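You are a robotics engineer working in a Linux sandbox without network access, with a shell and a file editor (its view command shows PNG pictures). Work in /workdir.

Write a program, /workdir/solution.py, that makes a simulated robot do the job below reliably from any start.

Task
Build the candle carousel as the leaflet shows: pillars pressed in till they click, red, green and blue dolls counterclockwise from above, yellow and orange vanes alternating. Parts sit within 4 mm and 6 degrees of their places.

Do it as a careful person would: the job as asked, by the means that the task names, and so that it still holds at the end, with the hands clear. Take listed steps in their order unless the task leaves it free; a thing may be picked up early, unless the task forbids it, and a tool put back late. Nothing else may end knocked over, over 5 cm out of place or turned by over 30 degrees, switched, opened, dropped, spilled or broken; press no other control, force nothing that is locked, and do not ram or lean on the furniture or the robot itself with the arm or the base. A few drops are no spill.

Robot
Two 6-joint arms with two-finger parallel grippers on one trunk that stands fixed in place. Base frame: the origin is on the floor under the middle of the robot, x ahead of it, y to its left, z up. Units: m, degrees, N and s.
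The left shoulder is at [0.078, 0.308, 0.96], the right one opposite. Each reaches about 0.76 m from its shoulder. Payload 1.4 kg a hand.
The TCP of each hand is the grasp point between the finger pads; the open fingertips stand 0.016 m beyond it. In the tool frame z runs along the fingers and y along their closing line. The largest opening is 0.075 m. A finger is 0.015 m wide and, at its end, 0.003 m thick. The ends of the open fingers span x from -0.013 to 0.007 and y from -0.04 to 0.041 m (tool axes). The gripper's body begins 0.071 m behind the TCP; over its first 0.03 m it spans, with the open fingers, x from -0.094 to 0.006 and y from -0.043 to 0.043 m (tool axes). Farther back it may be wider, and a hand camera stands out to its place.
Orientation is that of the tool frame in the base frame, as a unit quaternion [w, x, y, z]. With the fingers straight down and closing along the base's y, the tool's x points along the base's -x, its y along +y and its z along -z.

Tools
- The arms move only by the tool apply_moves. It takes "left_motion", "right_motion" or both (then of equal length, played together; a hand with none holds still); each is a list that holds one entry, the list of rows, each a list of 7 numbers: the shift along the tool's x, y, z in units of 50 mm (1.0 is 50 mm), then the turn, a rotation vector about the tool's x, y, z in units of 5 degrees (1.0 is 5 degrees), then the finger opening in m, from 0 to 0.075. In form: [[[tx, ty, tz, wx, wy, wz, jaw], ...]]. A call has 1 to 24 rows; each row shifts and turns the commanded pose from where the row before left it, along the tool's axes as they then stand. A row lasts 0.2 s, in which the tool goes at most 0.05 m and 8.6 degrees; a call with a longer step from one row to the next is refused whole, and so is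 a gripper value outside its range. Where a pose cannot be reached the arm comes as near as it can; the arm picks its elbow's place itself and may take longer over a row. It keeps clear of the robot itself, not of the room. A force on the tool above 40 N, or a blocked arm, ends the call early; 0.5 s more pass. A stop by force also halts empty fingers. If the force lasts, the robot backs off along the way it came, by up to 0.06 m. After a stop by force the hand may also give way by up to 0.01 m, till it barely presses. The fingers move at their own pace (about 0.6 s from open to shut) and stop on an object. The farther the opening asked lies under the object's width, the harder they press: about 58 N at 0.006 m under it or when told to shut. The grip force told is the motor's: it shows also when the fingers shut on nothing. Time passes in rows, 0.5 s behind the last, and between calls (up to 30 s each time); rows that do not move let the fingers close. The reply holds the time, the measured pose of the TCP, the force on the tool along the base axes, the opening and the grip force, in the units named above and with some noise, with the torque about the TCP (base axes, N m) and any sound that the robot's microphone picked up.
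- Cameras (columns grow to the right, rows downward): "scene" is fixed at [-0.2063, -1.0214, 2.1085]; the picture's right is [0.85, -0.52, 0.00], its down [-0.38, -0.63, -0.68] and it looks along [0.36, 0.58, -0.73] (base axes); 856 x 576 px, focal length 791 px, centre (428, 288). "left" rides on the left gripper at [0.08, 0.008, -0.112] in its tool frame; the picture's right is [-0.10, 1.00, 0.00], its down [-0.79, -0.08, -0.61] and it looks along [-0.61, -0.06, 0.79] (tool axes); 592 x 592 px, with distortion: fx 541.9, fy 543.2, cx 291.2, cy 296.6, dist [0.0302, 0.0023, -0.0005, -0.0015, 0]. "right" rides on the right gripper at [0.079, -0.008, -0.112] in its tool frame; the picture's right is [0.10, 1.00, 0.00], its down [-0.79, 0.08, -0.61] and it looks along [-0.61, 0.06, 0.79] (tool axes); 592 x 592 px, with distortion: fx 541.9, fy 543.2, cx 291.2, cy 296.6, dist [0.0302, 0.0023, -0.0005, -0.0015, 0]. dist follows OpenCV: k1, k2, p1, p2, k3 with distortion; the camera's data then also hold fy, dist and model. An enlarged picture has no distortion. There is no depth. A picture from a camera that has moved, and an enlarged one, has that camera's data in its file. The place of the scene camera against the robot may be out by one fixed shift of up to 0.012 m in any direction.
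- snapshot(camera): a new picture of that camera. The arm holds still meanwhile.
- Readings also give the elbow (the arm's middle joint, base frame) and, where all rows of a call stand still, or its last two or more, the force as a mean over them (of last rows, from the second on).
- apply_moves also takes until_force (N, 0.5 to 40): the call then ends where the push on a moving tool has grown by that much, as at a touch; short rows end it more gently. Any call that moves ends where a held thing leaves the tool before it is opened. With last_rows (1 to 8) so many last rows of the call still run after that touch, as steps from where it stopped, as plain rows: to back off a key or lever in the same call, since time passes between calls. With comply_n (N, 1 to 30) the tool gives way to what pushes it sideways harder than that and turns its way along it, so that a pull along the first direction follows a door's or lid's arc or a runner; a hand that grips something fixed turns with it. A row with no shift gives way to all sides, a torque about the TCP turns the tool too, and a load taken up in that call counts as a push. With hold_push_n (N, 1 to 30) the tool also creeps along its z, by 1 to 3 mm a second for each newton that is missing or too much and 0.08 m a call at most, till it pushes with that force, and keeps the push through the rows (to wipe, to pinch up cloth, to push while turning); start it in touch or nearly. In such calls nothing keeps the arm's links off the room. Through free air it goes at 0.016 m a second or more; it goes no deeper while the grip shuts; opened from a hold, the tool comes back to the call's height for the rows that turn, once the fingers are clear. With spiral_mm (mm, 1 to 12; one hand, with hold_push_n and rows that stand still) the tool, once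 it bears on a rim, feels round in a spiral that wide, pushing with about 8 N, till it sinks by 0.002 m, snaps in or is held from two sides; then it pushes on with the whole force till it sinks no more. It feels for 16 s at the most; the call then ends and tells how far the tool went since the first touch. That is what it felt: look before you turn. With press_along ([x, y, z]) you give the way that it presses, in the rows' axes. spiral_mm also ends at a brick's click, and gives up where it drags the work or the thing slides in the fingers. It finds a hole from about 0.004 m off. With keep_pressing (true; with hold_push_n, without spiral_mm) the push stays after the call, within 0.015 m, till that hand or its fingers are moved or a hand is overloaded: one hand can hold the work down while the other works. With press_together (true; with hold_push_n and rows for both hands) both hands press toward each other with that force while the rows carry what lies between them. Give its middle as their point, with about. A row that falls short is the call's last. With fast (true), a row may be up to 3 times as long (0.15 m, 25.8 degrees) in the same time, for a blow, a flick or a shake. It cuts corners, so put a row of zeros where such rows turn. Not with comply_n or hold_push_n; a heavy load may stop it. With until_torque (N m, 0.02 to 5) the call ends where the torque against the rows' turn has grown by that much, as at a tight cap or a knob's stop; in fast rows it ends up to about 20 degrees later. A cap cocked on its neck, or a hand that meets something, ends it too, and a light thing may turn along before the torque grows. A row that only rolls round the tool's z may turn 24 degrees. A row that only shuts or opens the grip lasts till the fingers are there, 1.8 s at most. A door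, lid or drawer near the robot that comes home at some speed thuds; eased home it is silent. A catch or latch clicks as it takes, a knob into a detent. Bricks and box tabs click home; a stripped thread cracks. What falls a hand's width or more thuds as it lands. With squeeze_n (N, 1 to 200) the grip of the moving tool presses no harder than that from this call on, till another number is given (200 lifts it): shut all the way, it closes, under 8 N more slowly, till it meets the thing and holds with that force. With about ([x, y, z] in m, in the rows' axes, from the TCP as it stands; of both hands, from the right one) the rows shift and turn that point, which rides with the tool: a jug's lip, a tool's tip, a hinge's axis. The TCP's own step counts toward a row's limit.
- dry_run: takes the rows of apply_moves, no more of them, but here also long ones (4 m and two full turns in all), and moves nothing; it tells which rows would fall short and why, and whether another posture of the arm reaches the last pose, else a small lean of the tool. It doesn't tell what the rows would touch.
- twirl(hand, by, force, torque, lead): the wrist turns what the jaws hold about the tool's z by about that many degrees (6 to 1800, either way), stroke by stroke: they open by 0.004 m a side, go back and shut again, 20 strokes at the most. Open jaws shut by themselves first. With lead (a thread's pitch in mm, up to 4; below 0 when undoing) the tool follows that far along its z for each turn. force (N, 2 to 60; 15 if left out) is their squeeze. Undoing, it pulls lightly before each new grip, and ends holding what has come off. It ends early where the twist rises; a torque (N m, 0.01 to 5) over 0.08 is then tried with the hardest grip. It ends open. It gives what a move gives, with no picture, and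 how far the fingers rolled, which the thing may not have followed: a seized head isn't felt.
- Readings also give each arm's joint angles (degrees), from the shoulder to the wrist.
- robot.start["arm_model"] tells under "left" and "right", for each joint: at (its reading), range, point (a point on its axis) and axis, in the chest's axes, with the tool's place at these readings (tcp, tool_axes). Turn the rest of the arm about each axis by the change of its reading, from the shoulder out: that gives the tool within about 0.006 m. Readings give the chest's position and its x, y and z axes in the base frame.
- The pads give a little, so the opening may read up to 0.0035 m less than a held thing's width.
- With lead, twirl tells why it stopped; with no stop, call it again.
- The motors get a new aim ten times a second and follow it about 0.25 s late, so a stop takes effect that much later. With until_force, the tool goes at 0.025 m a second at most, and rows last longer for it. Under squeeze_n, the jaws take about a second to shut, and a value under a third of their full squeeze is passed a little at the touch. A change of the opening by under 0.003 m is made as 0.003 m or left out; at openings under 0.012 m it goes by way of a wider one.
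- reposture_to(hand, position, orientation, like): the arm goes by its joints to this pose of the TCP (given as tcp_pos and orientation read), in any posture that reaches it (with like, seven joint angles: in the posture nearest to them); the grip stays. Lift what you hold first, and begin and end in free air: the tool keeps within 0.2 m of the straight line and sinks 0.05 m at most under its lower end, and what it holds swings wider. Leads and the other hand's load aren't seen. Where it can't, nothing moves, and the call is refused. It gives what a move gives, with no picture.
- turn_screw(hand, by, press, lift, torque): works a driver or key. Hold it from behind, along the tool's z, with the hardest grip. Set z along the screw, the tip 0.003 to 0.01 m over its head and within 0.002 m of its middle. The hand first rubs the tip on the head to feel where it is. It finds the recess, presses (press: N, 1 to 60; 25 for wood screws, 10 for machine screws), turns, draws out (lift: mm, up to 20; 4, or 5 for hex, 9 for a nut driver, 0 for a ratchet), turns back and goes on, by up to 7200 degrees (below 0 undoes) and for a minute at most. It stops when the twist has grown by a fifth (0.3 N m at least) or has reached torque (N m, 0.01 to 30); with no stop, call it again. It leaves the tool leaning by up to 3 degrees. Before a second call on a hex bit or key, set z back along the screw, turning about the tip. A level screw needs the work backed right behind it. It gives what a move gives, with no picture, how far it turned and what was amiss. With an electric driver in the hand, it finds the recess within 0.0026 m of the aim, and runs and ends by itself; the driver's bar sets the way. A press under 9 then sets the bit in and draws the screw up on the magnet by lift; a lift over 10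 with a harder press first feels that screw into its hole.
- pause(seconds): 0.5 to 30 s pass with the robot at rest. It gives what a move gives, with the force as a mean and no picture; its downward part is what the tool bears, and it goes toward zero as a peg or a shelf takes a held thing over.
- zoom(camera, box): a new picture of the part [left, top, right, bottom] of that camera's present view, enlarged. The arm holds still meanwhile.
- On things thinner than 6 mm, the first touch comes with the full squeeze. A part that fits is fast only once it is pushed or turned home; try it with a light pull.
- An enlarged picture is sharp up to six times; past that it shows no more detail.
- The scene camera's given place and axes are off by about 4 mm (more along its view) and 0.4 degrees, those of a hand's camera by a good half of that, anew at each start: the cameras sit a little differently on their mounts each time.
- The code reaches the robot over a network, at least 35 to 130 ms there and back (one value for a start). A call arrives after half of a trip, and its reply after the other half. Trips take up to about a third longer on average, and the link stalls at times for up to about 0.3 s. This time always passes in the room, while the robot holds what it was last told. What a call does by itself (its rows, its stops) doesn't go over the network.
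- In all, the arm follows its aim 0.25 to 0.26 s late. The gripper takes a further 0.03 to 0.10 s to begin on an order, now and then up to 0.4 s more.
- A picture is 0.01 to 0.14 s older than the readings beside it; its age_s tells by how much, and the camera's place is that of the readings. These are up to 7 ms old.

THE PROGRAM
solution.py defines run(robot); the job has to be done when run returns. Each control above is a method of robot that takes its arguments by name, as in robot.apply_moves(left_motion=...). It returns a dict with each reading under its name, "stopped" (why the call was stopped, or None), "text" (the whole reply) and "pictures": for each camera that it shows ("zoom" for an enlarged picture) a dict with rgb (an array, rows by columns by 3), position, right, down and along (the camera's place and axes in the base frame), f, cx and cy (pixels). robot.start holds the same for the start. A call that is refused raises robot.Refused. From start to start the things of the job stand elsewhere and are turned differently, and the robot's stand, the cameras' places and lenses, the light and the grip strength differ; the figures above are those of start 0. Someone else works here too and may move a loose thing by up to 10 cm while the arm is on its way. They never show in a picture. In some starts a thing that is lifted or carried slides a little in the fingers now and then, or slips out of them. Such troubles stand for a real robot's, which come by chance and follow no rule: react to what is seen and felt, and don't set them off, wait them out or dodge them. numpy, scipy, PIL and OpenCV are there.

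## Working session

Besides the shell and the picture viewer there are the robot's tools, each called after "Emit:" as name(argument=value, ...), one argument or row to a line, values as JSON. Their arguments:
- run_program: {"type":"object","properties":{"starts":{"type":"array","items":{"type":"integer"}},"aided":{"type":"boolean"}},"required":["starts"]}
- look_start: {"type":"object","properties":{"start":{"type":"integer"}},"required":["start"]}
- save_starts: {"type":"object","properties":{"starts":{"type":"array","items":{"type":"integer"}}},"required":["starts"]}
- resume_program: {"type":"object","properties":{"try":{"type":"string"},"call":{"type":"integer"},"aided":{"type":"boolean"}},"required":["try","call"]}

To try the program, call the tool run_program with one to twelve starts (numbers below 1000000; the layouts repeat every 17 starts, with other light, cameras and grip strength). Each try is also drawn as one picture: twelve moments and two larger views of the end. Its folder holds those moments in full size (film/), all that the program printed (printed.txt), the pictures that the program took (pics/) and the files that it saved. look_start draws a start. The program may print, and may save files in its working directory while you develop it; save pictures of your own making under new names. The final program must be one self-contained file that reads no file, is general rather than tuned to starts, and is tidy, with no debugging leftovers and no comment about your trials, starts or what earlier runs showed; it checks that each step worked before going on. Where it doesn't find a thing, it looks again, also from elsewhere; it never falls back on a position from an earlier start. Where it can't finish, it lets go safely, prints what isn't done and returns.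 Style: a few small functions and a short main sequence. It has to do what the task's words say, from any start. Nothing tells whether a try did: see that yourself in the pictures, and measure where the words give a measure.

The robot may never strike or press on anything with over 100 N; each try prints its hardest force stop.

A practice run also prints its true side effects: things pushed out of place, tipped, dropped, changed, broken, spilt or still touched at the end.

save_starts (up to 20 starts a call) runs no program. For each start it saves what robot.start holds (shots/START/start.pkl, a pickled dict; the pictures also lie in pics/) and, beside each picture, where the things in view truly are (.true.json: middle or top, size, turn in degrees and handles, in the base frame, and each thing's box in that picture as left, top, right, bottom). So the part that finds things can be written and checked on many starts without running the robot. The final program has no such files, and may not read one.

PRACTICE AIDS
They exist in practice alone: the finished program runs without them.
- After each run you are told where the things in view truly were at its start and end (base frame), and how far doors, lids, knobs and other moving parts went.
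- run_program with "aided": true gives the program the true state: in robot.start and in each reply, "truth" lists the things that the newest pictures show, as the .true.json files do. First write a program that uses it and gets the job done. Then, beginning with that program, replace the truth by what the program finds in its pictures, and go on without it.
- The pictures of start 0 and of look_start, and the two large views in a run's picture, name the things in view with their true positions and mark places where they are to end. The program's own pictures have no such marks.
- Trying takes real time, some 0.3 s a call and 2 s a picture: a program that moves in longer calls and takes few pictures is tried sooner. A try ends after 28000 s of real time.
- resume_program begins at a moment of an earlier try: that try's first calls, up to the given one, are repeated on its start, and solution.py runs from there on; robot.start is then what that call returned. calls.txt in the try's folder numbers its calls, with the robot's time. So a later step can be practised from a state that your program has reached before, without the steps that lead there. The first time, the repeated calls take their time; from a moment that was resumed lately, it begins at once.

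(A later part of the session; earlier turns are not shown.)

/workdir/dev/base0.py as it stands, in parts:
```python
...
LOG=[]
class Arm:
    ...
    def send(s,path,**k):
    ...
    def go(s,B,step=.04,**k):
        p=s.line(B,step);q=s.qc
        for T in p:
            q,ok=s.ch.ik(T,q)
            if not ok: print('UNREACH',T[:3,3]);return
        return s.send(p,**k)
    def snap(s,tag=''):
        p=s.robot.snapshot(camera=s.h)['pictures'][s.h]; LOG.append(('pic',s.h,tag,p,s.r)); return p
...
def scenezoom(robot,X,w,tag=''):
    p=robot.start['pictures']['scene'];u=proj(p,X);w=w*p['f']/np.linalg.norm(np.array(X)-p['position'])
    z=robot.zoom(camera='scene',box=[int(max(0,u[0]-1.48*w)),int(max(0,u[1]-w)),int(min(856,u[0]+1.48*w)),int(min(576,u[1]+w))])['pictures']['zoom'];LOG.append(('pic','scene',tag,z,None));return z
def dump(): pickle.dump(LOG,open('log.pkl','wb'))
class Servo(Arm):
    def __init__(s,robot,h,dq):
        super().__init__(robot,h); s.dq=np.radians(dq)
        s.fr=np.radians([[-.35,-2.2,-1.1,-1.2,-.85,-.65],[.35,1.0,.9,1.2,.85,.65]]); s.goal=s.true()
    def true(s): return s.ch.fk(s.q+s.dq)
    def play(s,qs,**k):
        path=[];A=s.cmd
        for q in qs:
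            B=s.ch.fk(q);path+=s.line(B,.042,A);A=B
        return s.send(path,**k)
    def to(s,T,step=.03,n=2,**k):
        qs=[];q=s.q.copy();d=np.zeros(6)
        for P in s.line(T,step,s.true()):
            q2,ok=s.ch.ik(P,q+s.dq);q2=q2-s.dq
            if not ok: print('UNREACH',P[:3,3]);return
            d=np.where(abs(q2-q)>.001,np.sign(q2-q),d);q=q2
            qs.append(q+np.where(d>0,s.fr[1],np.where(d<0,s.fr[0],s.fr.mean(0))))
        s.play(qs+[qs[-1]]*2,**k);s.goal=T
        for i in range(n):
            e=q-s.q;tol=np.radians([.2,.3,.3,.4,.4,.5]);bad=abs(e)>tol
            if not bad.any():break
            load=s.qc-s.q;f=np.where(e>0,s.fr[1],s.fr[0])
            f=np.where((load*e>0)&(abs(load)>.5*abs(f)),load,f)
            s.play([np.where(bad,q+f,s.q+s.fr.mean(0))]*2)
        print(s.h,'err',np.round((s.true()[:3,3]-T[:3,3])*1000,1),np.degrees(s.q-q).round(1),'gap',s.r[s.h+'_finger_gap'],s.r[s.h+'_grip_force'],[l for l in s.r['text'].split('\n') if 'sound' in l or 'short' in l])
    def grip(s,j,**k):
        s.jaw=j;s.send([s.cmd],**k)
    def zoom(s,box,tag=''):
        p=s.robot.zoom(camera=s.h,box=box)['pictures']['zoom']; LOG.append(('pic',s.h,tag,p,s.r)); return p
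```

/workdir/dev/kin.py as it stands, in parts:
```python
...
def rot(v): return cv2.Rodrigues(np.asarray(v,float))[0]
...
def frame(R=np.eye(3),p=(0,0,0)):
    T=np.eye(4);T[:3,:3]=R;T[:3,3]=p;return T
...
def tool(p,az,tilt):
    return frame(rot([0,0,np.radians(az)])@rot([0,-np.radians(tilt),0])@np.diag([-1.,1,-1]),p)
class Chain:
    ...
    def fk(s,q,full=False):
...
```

Emit:
run_program(
  starts=[0,1,3,10,11,12,14,15],
)

```text
start 0: the program ran to its end; ended at 5 s after 6 calls; force stops 0; side effects: none; picture: runs/009_start0/film.png
truly, at the start (base frame, m): carousel base middle [0.562, 0.048, 0.75], turned -90.0 degrees; doll turntable middle [0.415, 0.415, 0.834], turned -104.0 degrees; green carousel doll middle [0.533, 0.33, 0.773], turned -68.0 degrees; carousel bridge middle [0.639, 0.271, 0.747], turned -74.0 degrees; rotor hub middle [0.571, 0.438, 0.762], turned -102.0 degrees; yellow vane middle [0.424, -0.166, 0.766], turned 6.0 degrees; orange vane middle [0.429, -0.216, 0.766], turned 6.0 degrees; yellow vane middle [0.445, -0.365, 0.766], turned 6.0 degrees; orange vane middle [0.435, -0.266, 0.766], turned 6.0 degrees; yellow vane middle [0.451, -0.415, 0.766], turned 6.0 degrees; orange vane middle [0.44, -0.315, 0.766], turned 6.0 degrees; tea light middle [0.641, -0.133, 0.748], turned -90.0 degrees; tea light middle [0.549, -0.149, 0.748], turned -71.0 degrees; tea light middle [0.542, -0.267, 0.748], turned -124.0 degrees; tea light middle [0.548, -0.342, 0.748], turned -125.0 degrees; turned pillar middle [0.392, 0.323, 0.82], turned -104.0 degrees
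truly, at the end (base frame, m): carousel base middle [0.562, 0.048, 0.75], turned -90.0 degrees; doll turntable middle [0.415, 0.415, 0.834], turned -104.0 degrees; red carousel doll middle [0.542, 0.214, 0.773], turned -90.0 degrees; green carousel doll middle [0.533, 0.33, 0.773], turned -68.0 degrees; blue carousel doll middle [0.498, 0.236, 0.773], turned -82.0 degrees; carousel bridge middle [0.639, 0.271, 0.747], turned -74.0 degrees; rotor hub middle [0.571, 0.438, 0.762], turned -102.0 degrees; yellow vane middle [0.424, -0.166, 0.766], turned 6.0 degrees; orange vane middle [0.429, -0.216, 0.766], turned 6.0 degrees; yellow vane middle [0.445, -0.365, 0.766], turned 6.0 degrees; orange vane middle [0.435, -0.266, 0.766], turned 6.0 degrees; yellow vane middle [0.451, -0.415, 0.766], turned 6.0 degrees; tea light middle [0.641, -0.133, 0.748], turned -90.0 degrees; tea light middle [0.548, -0.342, 0.748], turned -125.0 degrees; turned pillar middle [0.392, 0.323, 0.82], turned -104.0 degrees; turned pillar middle [0.378, 0.27, 0.82], turned -104.0 degrees
3504.336149930954 4.2
3514.099710702896
wall 3499.086319208145 3514.103584766388

start 1: the program ran to its end; ended at 5 s after 6 calls; force stops 0; side effects: none; picture: runs/009_start1/film.png
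truly, at the start (base frame, m): carousel base middle [0.545, 0.051, 0.75], turned -91.0 degrees; doll turntable middle [0.4, 0.423, 0.834], turned -81.0 degrees; red carousel doll middle [0.638, 0.234, 0.773], turned -112.0 degrees; green carousel doll middle [0.505, 0.323, 0.773], turned -110.0 degrees; blue carousel doll middle [0.499, 0.227, 0.773], turned -74.0 degrees; carousel bridge middle [0.57, 0.286, 0.747], turned -84.0 degrees; rotor hub middle [0.545, 0.449, 0.762], turned -129.0 degrees; yellow vane middle [0.421, -0.143, 0.766], turned 3.0 degrees; orange vane middle [0.424, -0.193, 0.766], turned 3.0 degrees; yellow vane middle [0.433, -0.343, 0.766], turned 3.0 degrees; orange vane middle [0.427, -0.243, 0.766], turned 3.0 degrees; yellow vane middle [0.436, -0.393, 0.766], turned 3.0 degrees; orange vane middle [0.43, -0.293, 0.766], turned 3.0 degrees; tea light middle [0.614, -0.109, 0.748], turned -77.0 degrees; tea light middle [0.507, -0.117, 0.748], turned -93.0 degrees; tea light middle [0.552, -0.243, 0.748], turned -89.0 degrees
truly, at the end (base frame, m): carousel base middle [0.545, 0.051, 0.75], turned -91.0 degrees; doll turntable middle [0.4, 0.423, 0.834], turned -81.0 degrees; red carousel doll middle [0.638, 0.234, 0.773], turned -112.0 degrees; green carousel doll middle [0.505, 0.323, 0.773], turned -110.0 degrees; blue carousel doll middle [0.499, 0.227, 0.773], turned -74.0 degrees; carousel bridge middle [0.57, 0.286, 0.747], turned -84.0 degrees; rotor hub middle [0.545, 0.449, 0.762], turned -129.0 degrees; yellow vane middle [0.421, -0.143, 0.766], turned 3.0 degrees; orange vane middle [0.424, -0.193, 0.766], turned 3.0 degrees; yellow vane middle [0.433, -0.343, 0.766], turned 3.0 degrees; orange vane middle [0.427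, -0.243, 0.766], turned 3.0 degrees; yellow vane middle [0.436, -0.393, 0.766], turned 3.0 degrees; tea light middle [0.614, -0.109, 0.748], turned -77.0 degrees; tea light middle [0.507, -0.117, 0.748], turned -93.0 degrees; tea light middle [0.552, -0.243, 0.748], turned -89.0 degrees; tea light middle [0.615, -0.318, 0.748], turned -110.0 degrees
3506.340667247772 4.3
3514.156569480896
wall 3500.2062525749207 3514.1588537693024

start 3: the program ran to its end; ended at 4 s after 6 calls; force stops 0; side effects: none; picture: runs/009_start3/film.png
truly, at the start (base frame, m): carousel base middle [0.549, 0.037, 0.75], turned -91.0 degrees; doll turntable middle [0.386, 0.371, 0.834], turned -73.0 degrees; red carousel doll middle [0.578, 0.243, 0.773], turned -115.0 degrees; green carousel doll middle [0.558, 0.356, 0.773], turned -87.0 degrees; blue carousel doll middle [0.529, 0.254, 0.773], turned -86.0 degrees; carousel bridge middle [0.656, 0.288, 0.747], turned -93.0 degrees; rotor hub middle [0.568, 0.456, 0.762], turned -89.0 degrees; yellow vane middle [0.436, -0.163, 0.766], turned -2.0 degrees; orange vane middle [0.435, -0.213, 0.766], turned -2.0 degrees; yellow vane middle [0.43, -0.363, 0.766], turned -2.0 degrees; orange vane middle [0.433, -0.263, 0.766], turned -2.0 degrees; yellow vane middle [0.429, -0.413, 0.766], turned -2.0 degrees; orange vane middle [0.432, -0.313, 0.766], turned -2.0 degrees; tea light middle [0.574, -0.142, 0.748], turned -80.0 degrees; tea light middle [0.644, -0.204, 0.748], turned -110.0 degrees; tea light middle [0.537, -0.253, 0.748], turned -59.0 degrees
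truly, at the end (base frame, m): carousel base middle [0.549, 0.037, 0.75], turned -91.0 degrees; doll turntable middle [0.386, 0.371, 0.834], turned -73.0 degrees; red carousel doll middle [0.578, 0.243, 0.773], turned -115.0 degrees; green carousel doll middle [0.558, 0.356, 0.773], turned -87.0 degrees; blue carousel doll middle [0.529, 0.254, 0.773], turned -86.0 degrees; carousel bridge middle [0.656, 0.288, 0.747], turned -93.0 degrees; rotor hub middle [0.568, 0.456, 0.762], turned -89.0 degrees; yellow vane middle [0.436, -0.163, 0.766], turned -2.0 degrees; orange vane middle [0.435, -0.213, 0.766], turned -2.0 degrees; yellow vane middle [0.43, -0.363, 0.766], turned -2.0 degrees; orange vane middle [0.433, -0.263, 0.766], turned -2.0 degrees; yellow vane middle [0.429, -0.413, 0.766], turned -2.0 degrees; tea light middle [0.644, -0.204, 0.748], turned -110.0 degrees; tea light middle [0.621, -0.3, 0.748], turned -54.0 degrees; turned pillar middle [0.414, 0.28, 0.82], turned -73.0 degrees; turned pillar middle [0.43, 0.228, 0.82], turned -73.0 degrees
3504.182620048523 3.8
3513.747355222702
wall 3499.085317850113 3513.755003929138

start 10: the program ran to its end; ended at 5 s after 6 calls; force stops 0; side effects: none; picture: runs/009_start10/film.png
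truly, at the start (base frame, m): carousel base middle [0.57, 0.03, 0.75], turned -90.0 degrees; doll turntable middle [0.419, 0.36, 0.834], turned -100.0 degrees; red carousel doll middle [0.49, 0.2, 0.773], turned -81.0 degrees; green carousel doll middle [0.521, 0.332, 0.773], turned -88.0 degrees; blue carousel doll middle [0.527, 0.278, 0.773], turned -59.0 degrees; carousel bridge middle [0.589, 0.301, 0.747], turned -81.0 degrees; rotor hub middle [0.651, 0.452, 0.762], turned -79.0 degrees; yellow vane middle [0.425, -0.129, 0.766], turned 0.0 degrees; orange vane middle [0.425, -0.179, 0.766], turned 0.0 degrees; yellow vane middle [0.424, -0.329, 0.766], turned 0.0 degrees; orange vane middle [0.425, -0.229, 0.766], turned 0.0 degrees; yellow vane middle [0.424, -0.379, 0.766], turned 0.0 degrees; orange vane middle [0.424, -0.279, 0.766], turned 0.0 degrees; tea light middle [0.61, -0.13, 0.748], turned -117.0 degrees; tea light middle [0.653, -0.199, 0.748], turned -72.0 degrees; tea light middle [0.615, -0.276, 0.748], turned -120.0 degrees
truly, at the end (base frame, m): carousel base middle [0.57, 0.03, 0.75], turned -90.0 degrees; doll turntable middle [0.419, 0.36, 0.834], turned -100.0 degrees; red carousel doll middle [0.49, 0.2, 0.773], turned -81.0 degrees; green carousel doll middle [0.521, 0.332, 0.773], turned -88.0 degrees; blue carousel doll middle [0.527, 0.278, 0.773], turned -59.0 degrees; carousel bridge middle [0.589, 0.301, 0.747], turned -81.0 degrees; rotor hub middle [0.651, 0.452, 0.762], turned -79.0 degrees; yellow vane middle [0.425, -0.129, 0.766], turned 0.0 degrees; orange vane middle [0.425, -0.179, 0.766], turned 0.0 degrees; yellow vane middle [0.424, -0.329, 0.766], turned 0.0 degrees; orange vane middle [0.425, -0.229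, 0.766], turned 0.0 degrees; yellow vane middle [0.424, -0.379, 0.766], turned 0.0 degrees; orange vane middle [0.424, -0.279, 0.766], turned 0.0 degrees; tea light middle [0.61, -0.13, 0.748], turned -117.0 degrees; tea light middle [0.653, -0.199, 0.748], turned -72.0 degrees; tea light middle [0.615, -0.276, 0.748], turned -120.0 degrees
3558.9189767837524 4.3
3565.6530282497406
wall 3553.158457994461 3565.6615159511566

start 11: the program ran to its end; ended at 5 s after 6 calls; force stops 0; side effects: none; picture: runs/009_start11/film.png
truly, at the start (base frame, m): carousel base middle [0.55, 0.039, 0.75], turned -84.0 degrees; doll turntable middle [0.423, 0.401, 0.834], turned -98.0 degrees; green carousel doll middle [0.526, 0.37, 0.773], turned -72.0 degrees; blue carousel doll middle [0.527, 0.302, 0.773], turned -88.0 degrees; carousel bridge middle [0.584, 0.285, 0.747], turned -94.0 degrees; rotor hub middle [0.679, 0.436, 0.762], turned -54.0 degrees; yellow vane middle [0.436, -0.175, 0.766], turned 1.0 degrees; orange vane middle [0.438, -0.225, 0.766], turned 1.0 degrees; yellow vane middle [0.441, -0.375, 0.766], turned 1.0 degrees; orange vane middle [0.439, -0.275, 0.766], turned 1.0 degrees; yellow vane middle [0.442, -0.425, 0.766], turned 1.0 degrees; orange vane middle [0.44, -0.325, 0.766], turned 1.0 degrees; tea light middle [0.618, -0.183, 0.748], turned -94.0 degrees; tea light middle [0.544, -0.166, 0.748], turned -112.0 degrees; tea light middle [0.664, -0.296, 0.748], turned -91.0 degrees; tea light middle [0.598, -0.3, 0.748], turned -78.0 degrees
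truly, at the end (base frame, m): carousel base middle [0.55, 0.039, 0.75], turned -84.0 degrees; doll turntable middle [0.423, 0.401, 0.834], turned -98.0 degrees; red carousel doll middle [0.504, 0.22, 0.773], turned -81.0 degrees; green carousel doll middle [0.526, 0.37, 0.773], turned -72.0 degrees; blue carousel doll middle [0.527, 0.302, 0.773], turned -88.0 degrees; carousel bridge middle [0.584, 0.285, 0.747], turned -94.0 degrees; rotor hub middle [0.679, 0.436, 0.762], turned -54.0 degrees; yellow vane middle [0.436, -0.175, 0.766], turned 1.0 degrees; orange vane middle [0.438, -0.225, 0.766], turned 1.0 degrees; yellow vane middle [0.441, -0.375, 0.766], turned 1.0 degrees; orange vane middle [0.439, -0.275, 0.766], turned 1.0 degrees; yellow vane middle [0.442, -0.425, 0.766], turned 1.0 degrees; orange vane middle [0.44, -0.325, 0.766], turned 1.0 degrees; tea light middle [0.618, -0.183, 0.748], turned -94.0 degrees; tea light middle [0.544, -0.166, 0.748], turned -112.0 degrees; tea light middle [0.664, -0.296, 0.748], turned -91.0 degrees
3507.908020734787 4.0
3517.515152454376
wall 3500.1333289146423 3517.517669200897

start 12: the program ran to its end; ended at 4 s after 6 calls; force stops 0; side effects: none; picture: runs/009_start12/film.png
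truly, at the start (base frame, m): carousel base middle [0.564, 0.043, 0.75], turned -88.0 degrees; doll turntable middle [0.375, 0.34, 0.834], turned -92.0 degrees; green carousel doll middle [0.496, 0.21, 0.773], turned -111.0 degrees; blue carousel doll middle [0.561, 0.303, 0.773], turned -119.0 degrees; carousel bridge middle [0.638, 0.273, 0.747], turned -94.0 degrees; rotor hub middle [0.594, 0.459, 0.762], turned -125.0 degrees; yellow vane middle [0.437, -0.162, 0.766], turned -3.0 degrees; orange vane middle [0.435, -0.211, 0.766], turned -3.0 degrees; yellow vane middle [0.427, -0.361, 0.766], turned -3.0 degrees; orange vane middle [0.432, -0.261, 0.766], turned -3.0 degrees; yellow vane middle [0.424, -0.411, 0.766], turned -3.0 degrees; orange vane middle [0.429, -0.311, 0.766], turned -3.0 degrees; tea light middle [0.631, -0.132, 0.748], turned -92.0 degrees; tea light middle [0.637, -0.213, 0.748], turned -69.0 degrees; tea light middle [0.596, -0.283, 0.748], turned -113.0 degrees; tea light middle [0.683, -0.364, 0.748], turned -66.0 degrees
truly, at the end (base frame, m): carousel base middle [0.564, 0.043, 0.75], turned -88.0 degrees; doll turntable middle [0.375, 0.34, 0.834], turned -92.0 degrees; green carousel doll middle [0.496, 0.21, 0.773], turned -111.0 degrees; carousel bridge middle [0.638, 0.273, 0.747], turned -94.0 degrees; rotor hub middle [0.594, 0.459, 0.762], turned -125.0 degrees; yellow vane middle [0.437, -0.162, 0.766], turned -3.0 degrees; orange vane middle [0.435, -0.211, 0.766], turned -3.0 degrees; yellow vane middle [0.427, -0.361, 0.766], turned -3.0 degrees; orange vane middle [0.432, -0.261, 0.766], turned -3.0 degrees; yellow vane middle [0.424, -0.411, 0.766], turned -3.0 degrees; orange vane middle [0.429, -0.311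, 0.766], turned -3.0 degrees; tea light middle [0.631, -0.132, 0.748], turned -92.0 degrees; tea light middle [0.637, -0.213, 0.748], turned -69.0 degrees; tea light middle [0.596, -0.283, 0.748], turned -113.0 degrees; tea light middle [0.683, -0.364, 0.748], turned -66.0 degrees; turned pillar middle [0.372, 0.246, 0.82], turned -92.0 degrees
3560.160948038101 3.8
3567.8950984477997
wall 3553.7578659057617 3567.897251844406

start 14: the program ran to its end; ended at 5 s after 6 calls; force stops 0; side effects: none; picture: runs/009_start14/film.png
truly, at the start (base frame, m): carousel base middle [0.556, 0.046, 0.75], turned -85.0 degrees; doll turntable middle [0.424, 0.404, 0.834], turned -97.0 degrees; red carousel doll middle [0.578, 0.221, 0.773], turned -109.0 degrees; green carousel doll middle [0.557, 0.35, 0.773], turned -94.0 degrees; blue carousel doll middle [0.513, 0.22, 0.773], turned -60.0 degrees; carousel bridge middle [0.64, 0.302, 0.747], turned -99.0 degrees; rotor hub middle [0.577, 0.477, 0.762], turned -70.0 degrees; yellow vane middle [0.43, -0.116, 0.766], turned -2.0 degrees; orange vane middle [0.428, -0.166, 0.766], turned -2.0 degrees; yellow vane middle [0.422, -0.316, 0.766], turned -2.0 degrees; orange vane middle [0.426, -0.216, 0.766], turned -2.0 degrees; yellow vane middle [0.42, -0.366, 0.766], turned -2.0 degrees; orange vane middle [0.424, -0.266, 0.766], turned -2.0 degrees; tea light middle [0.573, -0.145, 0.748], turned -67.0 degrees; tea light middle [0.655, -0.14, 0.748], turned -82.0 degrees; tea light middle [0.601, -0.259, 0.748], turned -128.0 degrees
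truly, at the end (base frame, m): carousel base middle [0.556, 0.046, 0.75], turned -85.0 degrees; doll turntable middle [0.424, 0.404, 0.834], turned -97.0 degrees; red carousel doll middle [0.578, 0.221, 0.773], turned -109.0 degrees; green carousel doll middle [0.557, 0.35, 0.773], turned -94.0 degrees; blue carousel doll middle [0.513, 0.22, 0.773], turned -60.0 degrees; carousel bridge middle [0.64, 0.302, 0.747], turned -99.0 degrees; rotor hub middle [0.577, 0.477, 0.762], turned -70.0 degrees; yellow vane middle [0.43, -0.116, 0.766], turned -2.0 degrees; orange vane middle [0.428, -0.166, 0.766], turned -2.0 degrees; orange vane middle [0.426, -0.216, 0.766], turned -2.0 degrees; yellow vane middle [0.42, -0.366, 0.766], turned -2.0 degrees; orange vane middle [0.424, -0.266, 0.766], turned -2.0 degrees; tea light middle [0.573, -0.145, 0.748], turned -67.0 degrees; tea light middle [0.655, -0.14, 0.748], turned -82.0 degrees; tea light middle [0.601, -0.259, 0.748], turned -128.0 degrees; turned pillar middle [0.412, 0.31, 0.82], turned -97.0 degrees
3560.4516875743866 4.2
3567.7426948547363
wall 3553.657907485962 3567.74827504158

start 15: the program ran to its end; ended at 5 s after 6 calls; force stops 0; side effects: none; picture: runs/009_start15/film.png
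truly, at the start (base frame, m): carousel base middle [0.533, 0.045, 0.75], turned -94.0 degrees; doll turntable middle [0.424, 0.382, 0.834], turned -95.0 degrees; green carousel doll middle [0.53, 0.344, 0.773], turned -74.0 degrees; blue carousel doll middle [0.535, 0.29, 0.773], turned -69.0 degrees; carousel bridge middle [0.618, 0.279, 0.747], turned -93.0 degrees; rotor hub middle [0.614, 0.436, 0.762], turned -113.0 degrees; yellow vane middle [0.438, -0.154, 0.766], turned 2.0 degrees; orange vane middle [0.44, -0.204, 0.766], turned 2.0 degrees; yellow vane middle [0.445, -0.354, 0.766], turned 2.0 degrees; orange vane middle [0.441, -0.254, 0.766], turned 2.0 degrees; yellow vane middle [0.446, -0.404, 0.766], turned 2.0 degrees; orange vane middle [0.443, -0.304, 0.766], turned 2.0 degrees; tea light middle [0.631, -0.186, 0.748], turned -93.0 degrees; tea light middle [0.627, -0.246, 0.748], turned -114.0 degrees; tea light middle [0.619, -0.313, 0.748], turned -107.0 degrees; tea light middle [0.683, -0.355, 0.748], turned -99.0 degrees
truly, at the end (base frame, m): carousel base middle [0.533, 0.045, 0.75], turned -94.0 degrees; doll turntable middle [0.424, 0.382, 0.834], turned -95.0 degrees; red carousel doll middle [0.533, 0.206, 0.773], turned -99.0 degrees; green carousel doll middle [0.53, 0.344, 0.773], turned -74.0 degrees; blue carousel doll middle [0.535, 0.29, 0.773], turned -69.0 degrees; carousel bridge middle [0.618, 0.279, 0.747], turned -93.0 degrees; rotor hub middle [0.614, 0.436, 0.762], turned -113.0 degrees; yellow vane middle [0.438, -0.154, 0.766], turned 2.0 degrees; yellow vane middle [0.445, -0.354, 0.766], turned 2.0 degrees; yellow vane middle [0.446, -0.404, 0.766], turned 2.0 degrees; orange vane middle [0.443, -0.304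, 0.766], turned 2.0 degrees; tea light middle [0.631, -0.186, 0.748], turned -93.0 degrees; tea light middle [0.627, -0.246, 0.748], turned -114.0 degrees; tea light middle [0.619, -0.313, 0.748], turned -107.0 degrees; tea light middle [0.683, -0.355, 0.748], turned -99.0 degrees; turned pillar middle [0.416, 0.287, 0.82], turned -95.0 degrees
3564.9754631519318 4.2
3573.9620974063873
wall 3560.160362958908 3573.9649682044983
```

```bash
cd /workdir; tail -n 3 runs/0{09,1?}_*/printed.txt | grep -v '^$' | paste - - - -
```

```text
==> runs/009_start0/printed.txt <==	3504.336149930954 4.2	3514.099710702896	wall 3499.086319208145 3514.103584766388
==> runs/009_start1/printed.txt <==	3506.340667247772 4.3	3514.156569480896	wall 3500.2062525749207 3514.1588537693024
==> runs/009_start10/printed.txt <==	3558.9189767837524 4.3	3565.6530282497406	wall 3553.158457994461 3565.6615159511566
==> runs/009_start11/printed.txt <==	3507.908020734787 4.0	3517.515152454376	wall 3500.1333289146423 3517.517669200897
==> runs/009_start12/printed.txt <==	3560.160948038101 3.8	3567.8950984477997	wall 3553.7578659057617 3567.897251844406
==> runs/009_start14/printed.txt <==	3560.4516875743866 4.2	3567.7426948547363	wall 3553.657907485962 3567.74827504158
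==> runs/009_start15/printed.txt <==	3564.9754631519318 4.2	3573.9620974063873	wall 3560.160362958908 3573.9649682044983
==> runs/009_start3/printed.txt <==	3504.182620048523 3.8	3513.747355222702	wall 3499.085317850113 3513.755003929138tail: cannot open 'runs/01?_*/printed.txt' for reading: No such file or directory
```

```bash
cd /workdir; python3 - <<'E'
s=open('dev/base0.py').read()
s=s.replace("""        return s.send(path,**k)
    def to(""","""        q0=s.q.copy();r=s.send(path,**k)
        if s.learn and len(qs)>1:
            d=np.sign(qs[-1]-s.mid);mv=(s.q-q0)*s.dir>np.radians(.7)
            for j in np.flatnonzero(mv):
                i=int(s.dir[j]>0);s.fr[i,j]+=.6*(s.qc[j]-s.q[j]-s.fr[i,j])
        return r
    def to(""").replace("s.goal=s.true()\n","s.goal=s.true();s.learn=False;s.mid=0\n",1)
s=s.replace("s.play(qs+[qs[-1]]*2,**k);s.goal=T","s.dir=d;s.learn=not k.pop('contact',False);s.play(qs+[qs[-1]]*3,**k);s.goal=T;s.learn=False")
s=s.replace("def dump(): pickle.dump(LOG,open('log.pkl','wb'))","def dump(): pickle.dump(LOG,open('log.pkl','wb'))")
open('dev/base0.py','w').write(s)
E
cat > solution.py <<'E'
import sys; sys.path.insert(0,'/workdir/dev')
from base0 import *
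def run(robot):
    try:
        if abs(robot.start['right_tcp_pos'][1]+.4967)<.001: main(robot)
        else: wander(robot)
    finally: dump(); print('x'*3000)
def wander(robot):
    rng=np.random.default_rng(1)
    L=Servo(robot,'left',[0]*6);R=Servo(robot,'right',[0]*6)
    L.go(tool([.3,.5,1.03],30,10));R.go(tool([.3,-.5,1.03],-30,10))
    for A,s in ((L,1),(R,-1)):
        A.to(tool([.45,-.0*s,1.0],-28*s,35),n=0)
        for i in range(9):
            p=np.array([rng.uniform(.42,.58),rng.uniform(-.02,.08),rng.uniform(.86,.93)]);az=-s*rng.uniform(0,60);t=rng.uniform(38,45)
            A.to(tool(p+[0,0,.03],az,t),n=0);A.to(tool(p+[0,0,.005],az,t),.01,n=0);A.to(tool(p+[0,0,-.01],az,t),.005,n=1);A.to(tool(p+[0,0,.03],az,t),.008,n=0)
        # stiffness: press on the base
        A.jaw=0
        G=tool([.53,.04,.79],-28*s,30);A.to(G,n=1);A.to(tool([.53,.04,.772],-28*s,30),.005,n=0,contact=True)
        for F in (2,4,8,12,16,20):
            Jm=A.ch.fk(A.q,True)[1];A.play([A.q+A.fr[[1,1,1,1,1,1],range(6)]*[0,1,1,1,0,0]+Jm[2]*-F/np.array([80,80,80,20,10,10])]*4)
            print(A.h,F,A.r[A.h+'_mean force'],A.r[A.h+'_torque'],np.degrees(A.q).round(1),np.degrees(A.qc-A.q).round(1),Jm[2].round(3),A.r[A.h+'_tcp_pos'])
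        A.to(tool([.53,.04,.9],-28*s,30),n=0);A.to(tool([.4,.2*s,1.03],0,30),n=0)
def main(robot):
    L=Servo(robot,'left',[-1.3,1,-1.9,3,-1.8,-1.35]);R=Servo(robot,'right',[-.45,-.75,.8,1.08,.2,.75])
    R.fr[0,2]=np.radians(-2.2)
    up=lambda T,d:frame(T[:3,:3],T[:3,3]+[0,0,d])
    def look(A,p,az,t,name,box=[196,150,396,350]):
        T=tool(p,az,t);A.to(T,n=0);A.snap(name);A.zoom(box,name)
    def show(A,O,G,jaw,low,name,sq=25,lift=.05):
        A.jaw=jaw;A.to(up(G,.1),n=0);A.to(up(G,.03),.02,n=1);A.snap(name);A.to(G,.008,n=2);A.snap(name);A.grip(0,squeeze_n=sq);A.to(up(G,.008),.003,n=0,contact=True);A.snap(name);A.to(up(G,.025),.004,n=0,contact=True);A.snap(name)
        s=1 if A is L else -1
        A.to(up(G,.15),n=0)
        A.to(tool([.42,.05*s,.98+low],0,33),n=1)
        O.to(tool([.40,-.07*s,.97],80*s,52),n=1);O.snap(name);O.zoom([166,166,426,426],name)
        A.to(frame(rot([-.7*s,0,0])@tool([0,0,0],0,33)[:3,:3],[.42,.05*s+low*.64*s,.98+low*.76]),n=2);O.snap(name);O.zoom([166,166,426,426],name)
        A.to(tool([.42,.05*s,.98+low],0,33),n=0)
        O.to(tool([.38,-.2*s,1.0],40*s,40),n=0)
    def drop(A,p):
        A.to(tool([p[0],p[1],.98],0,33),n=0);A.to(tool(p,0,33),n=1);A.grip(.05);A.to(tool([p[0],p[1],1.0],0,33),n=0)
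    L.to(tool([.3,.43,1.0],0,10),n=0);R.to(tool([.38,-.25,1.0],30,30),n=0)
    L.to(tool([.45,.15,1.0],-20,30),n=0)
    L.to(tool([.48,.12,.9],60,40),n=0)
    look(L,[.49,.17,.81],65,45,'doll',[176,60,416,300])
    L.to(tool([.46,.15,1.0],30,35),n=0);L.to(tool([.38,.3,1.02],0,30),n=0)
    look(R,[.36,-.1,.9],-40,30,'vane')
    look(R,[.40,-.13,.80],-80,35,'vane')
    R.to(tool([.40,-.13,.9],-80,35),n=0);R.to(tool([.4,-.372,.9],7,30),n=0)
    show(R,L,tool([.444-.044*.9925,-.372-.044*.122,.778],7,33),.03,0,'vane',sq=8)
    drop(R,[.58,-.3,.78]);R.to(tool([.38,-.25,1.0],30,30),n=0)
    L.to(tool([.38,.416,1.0],0,33),n=0)
    show(L,R,tool([.406,.416,.875],0,33),.04,0.11,'turn')
    L.to(tool([.522,.037,1.0],-20,33),n=0);L.to(tool([.522,.037,.92],-20,33),n=0);L.to(tool([.522,.037,.895],-20,33),.005,n=3);L.snap('ins');L.to(tool([.522,.037,.873],-20,33),.004,n=0,contact=True);L.snap('ins');L.grip(.04);L.snap('ins')
    L.to(tool([.45,.06,.98],-20,33),n=0);L.to(tool([.5,.48,.98],10,33),n=0)
    L.to(tool([.55,.49,.85],10,33),n=0);L.snap('hub');z=scenezoom(robot,[.57,.49,.76],.1,'hub')
    show(L,R,tool([.538,.526,.779],15,33),.06,0.01,'hub')
E
```

```text
(no output)
```

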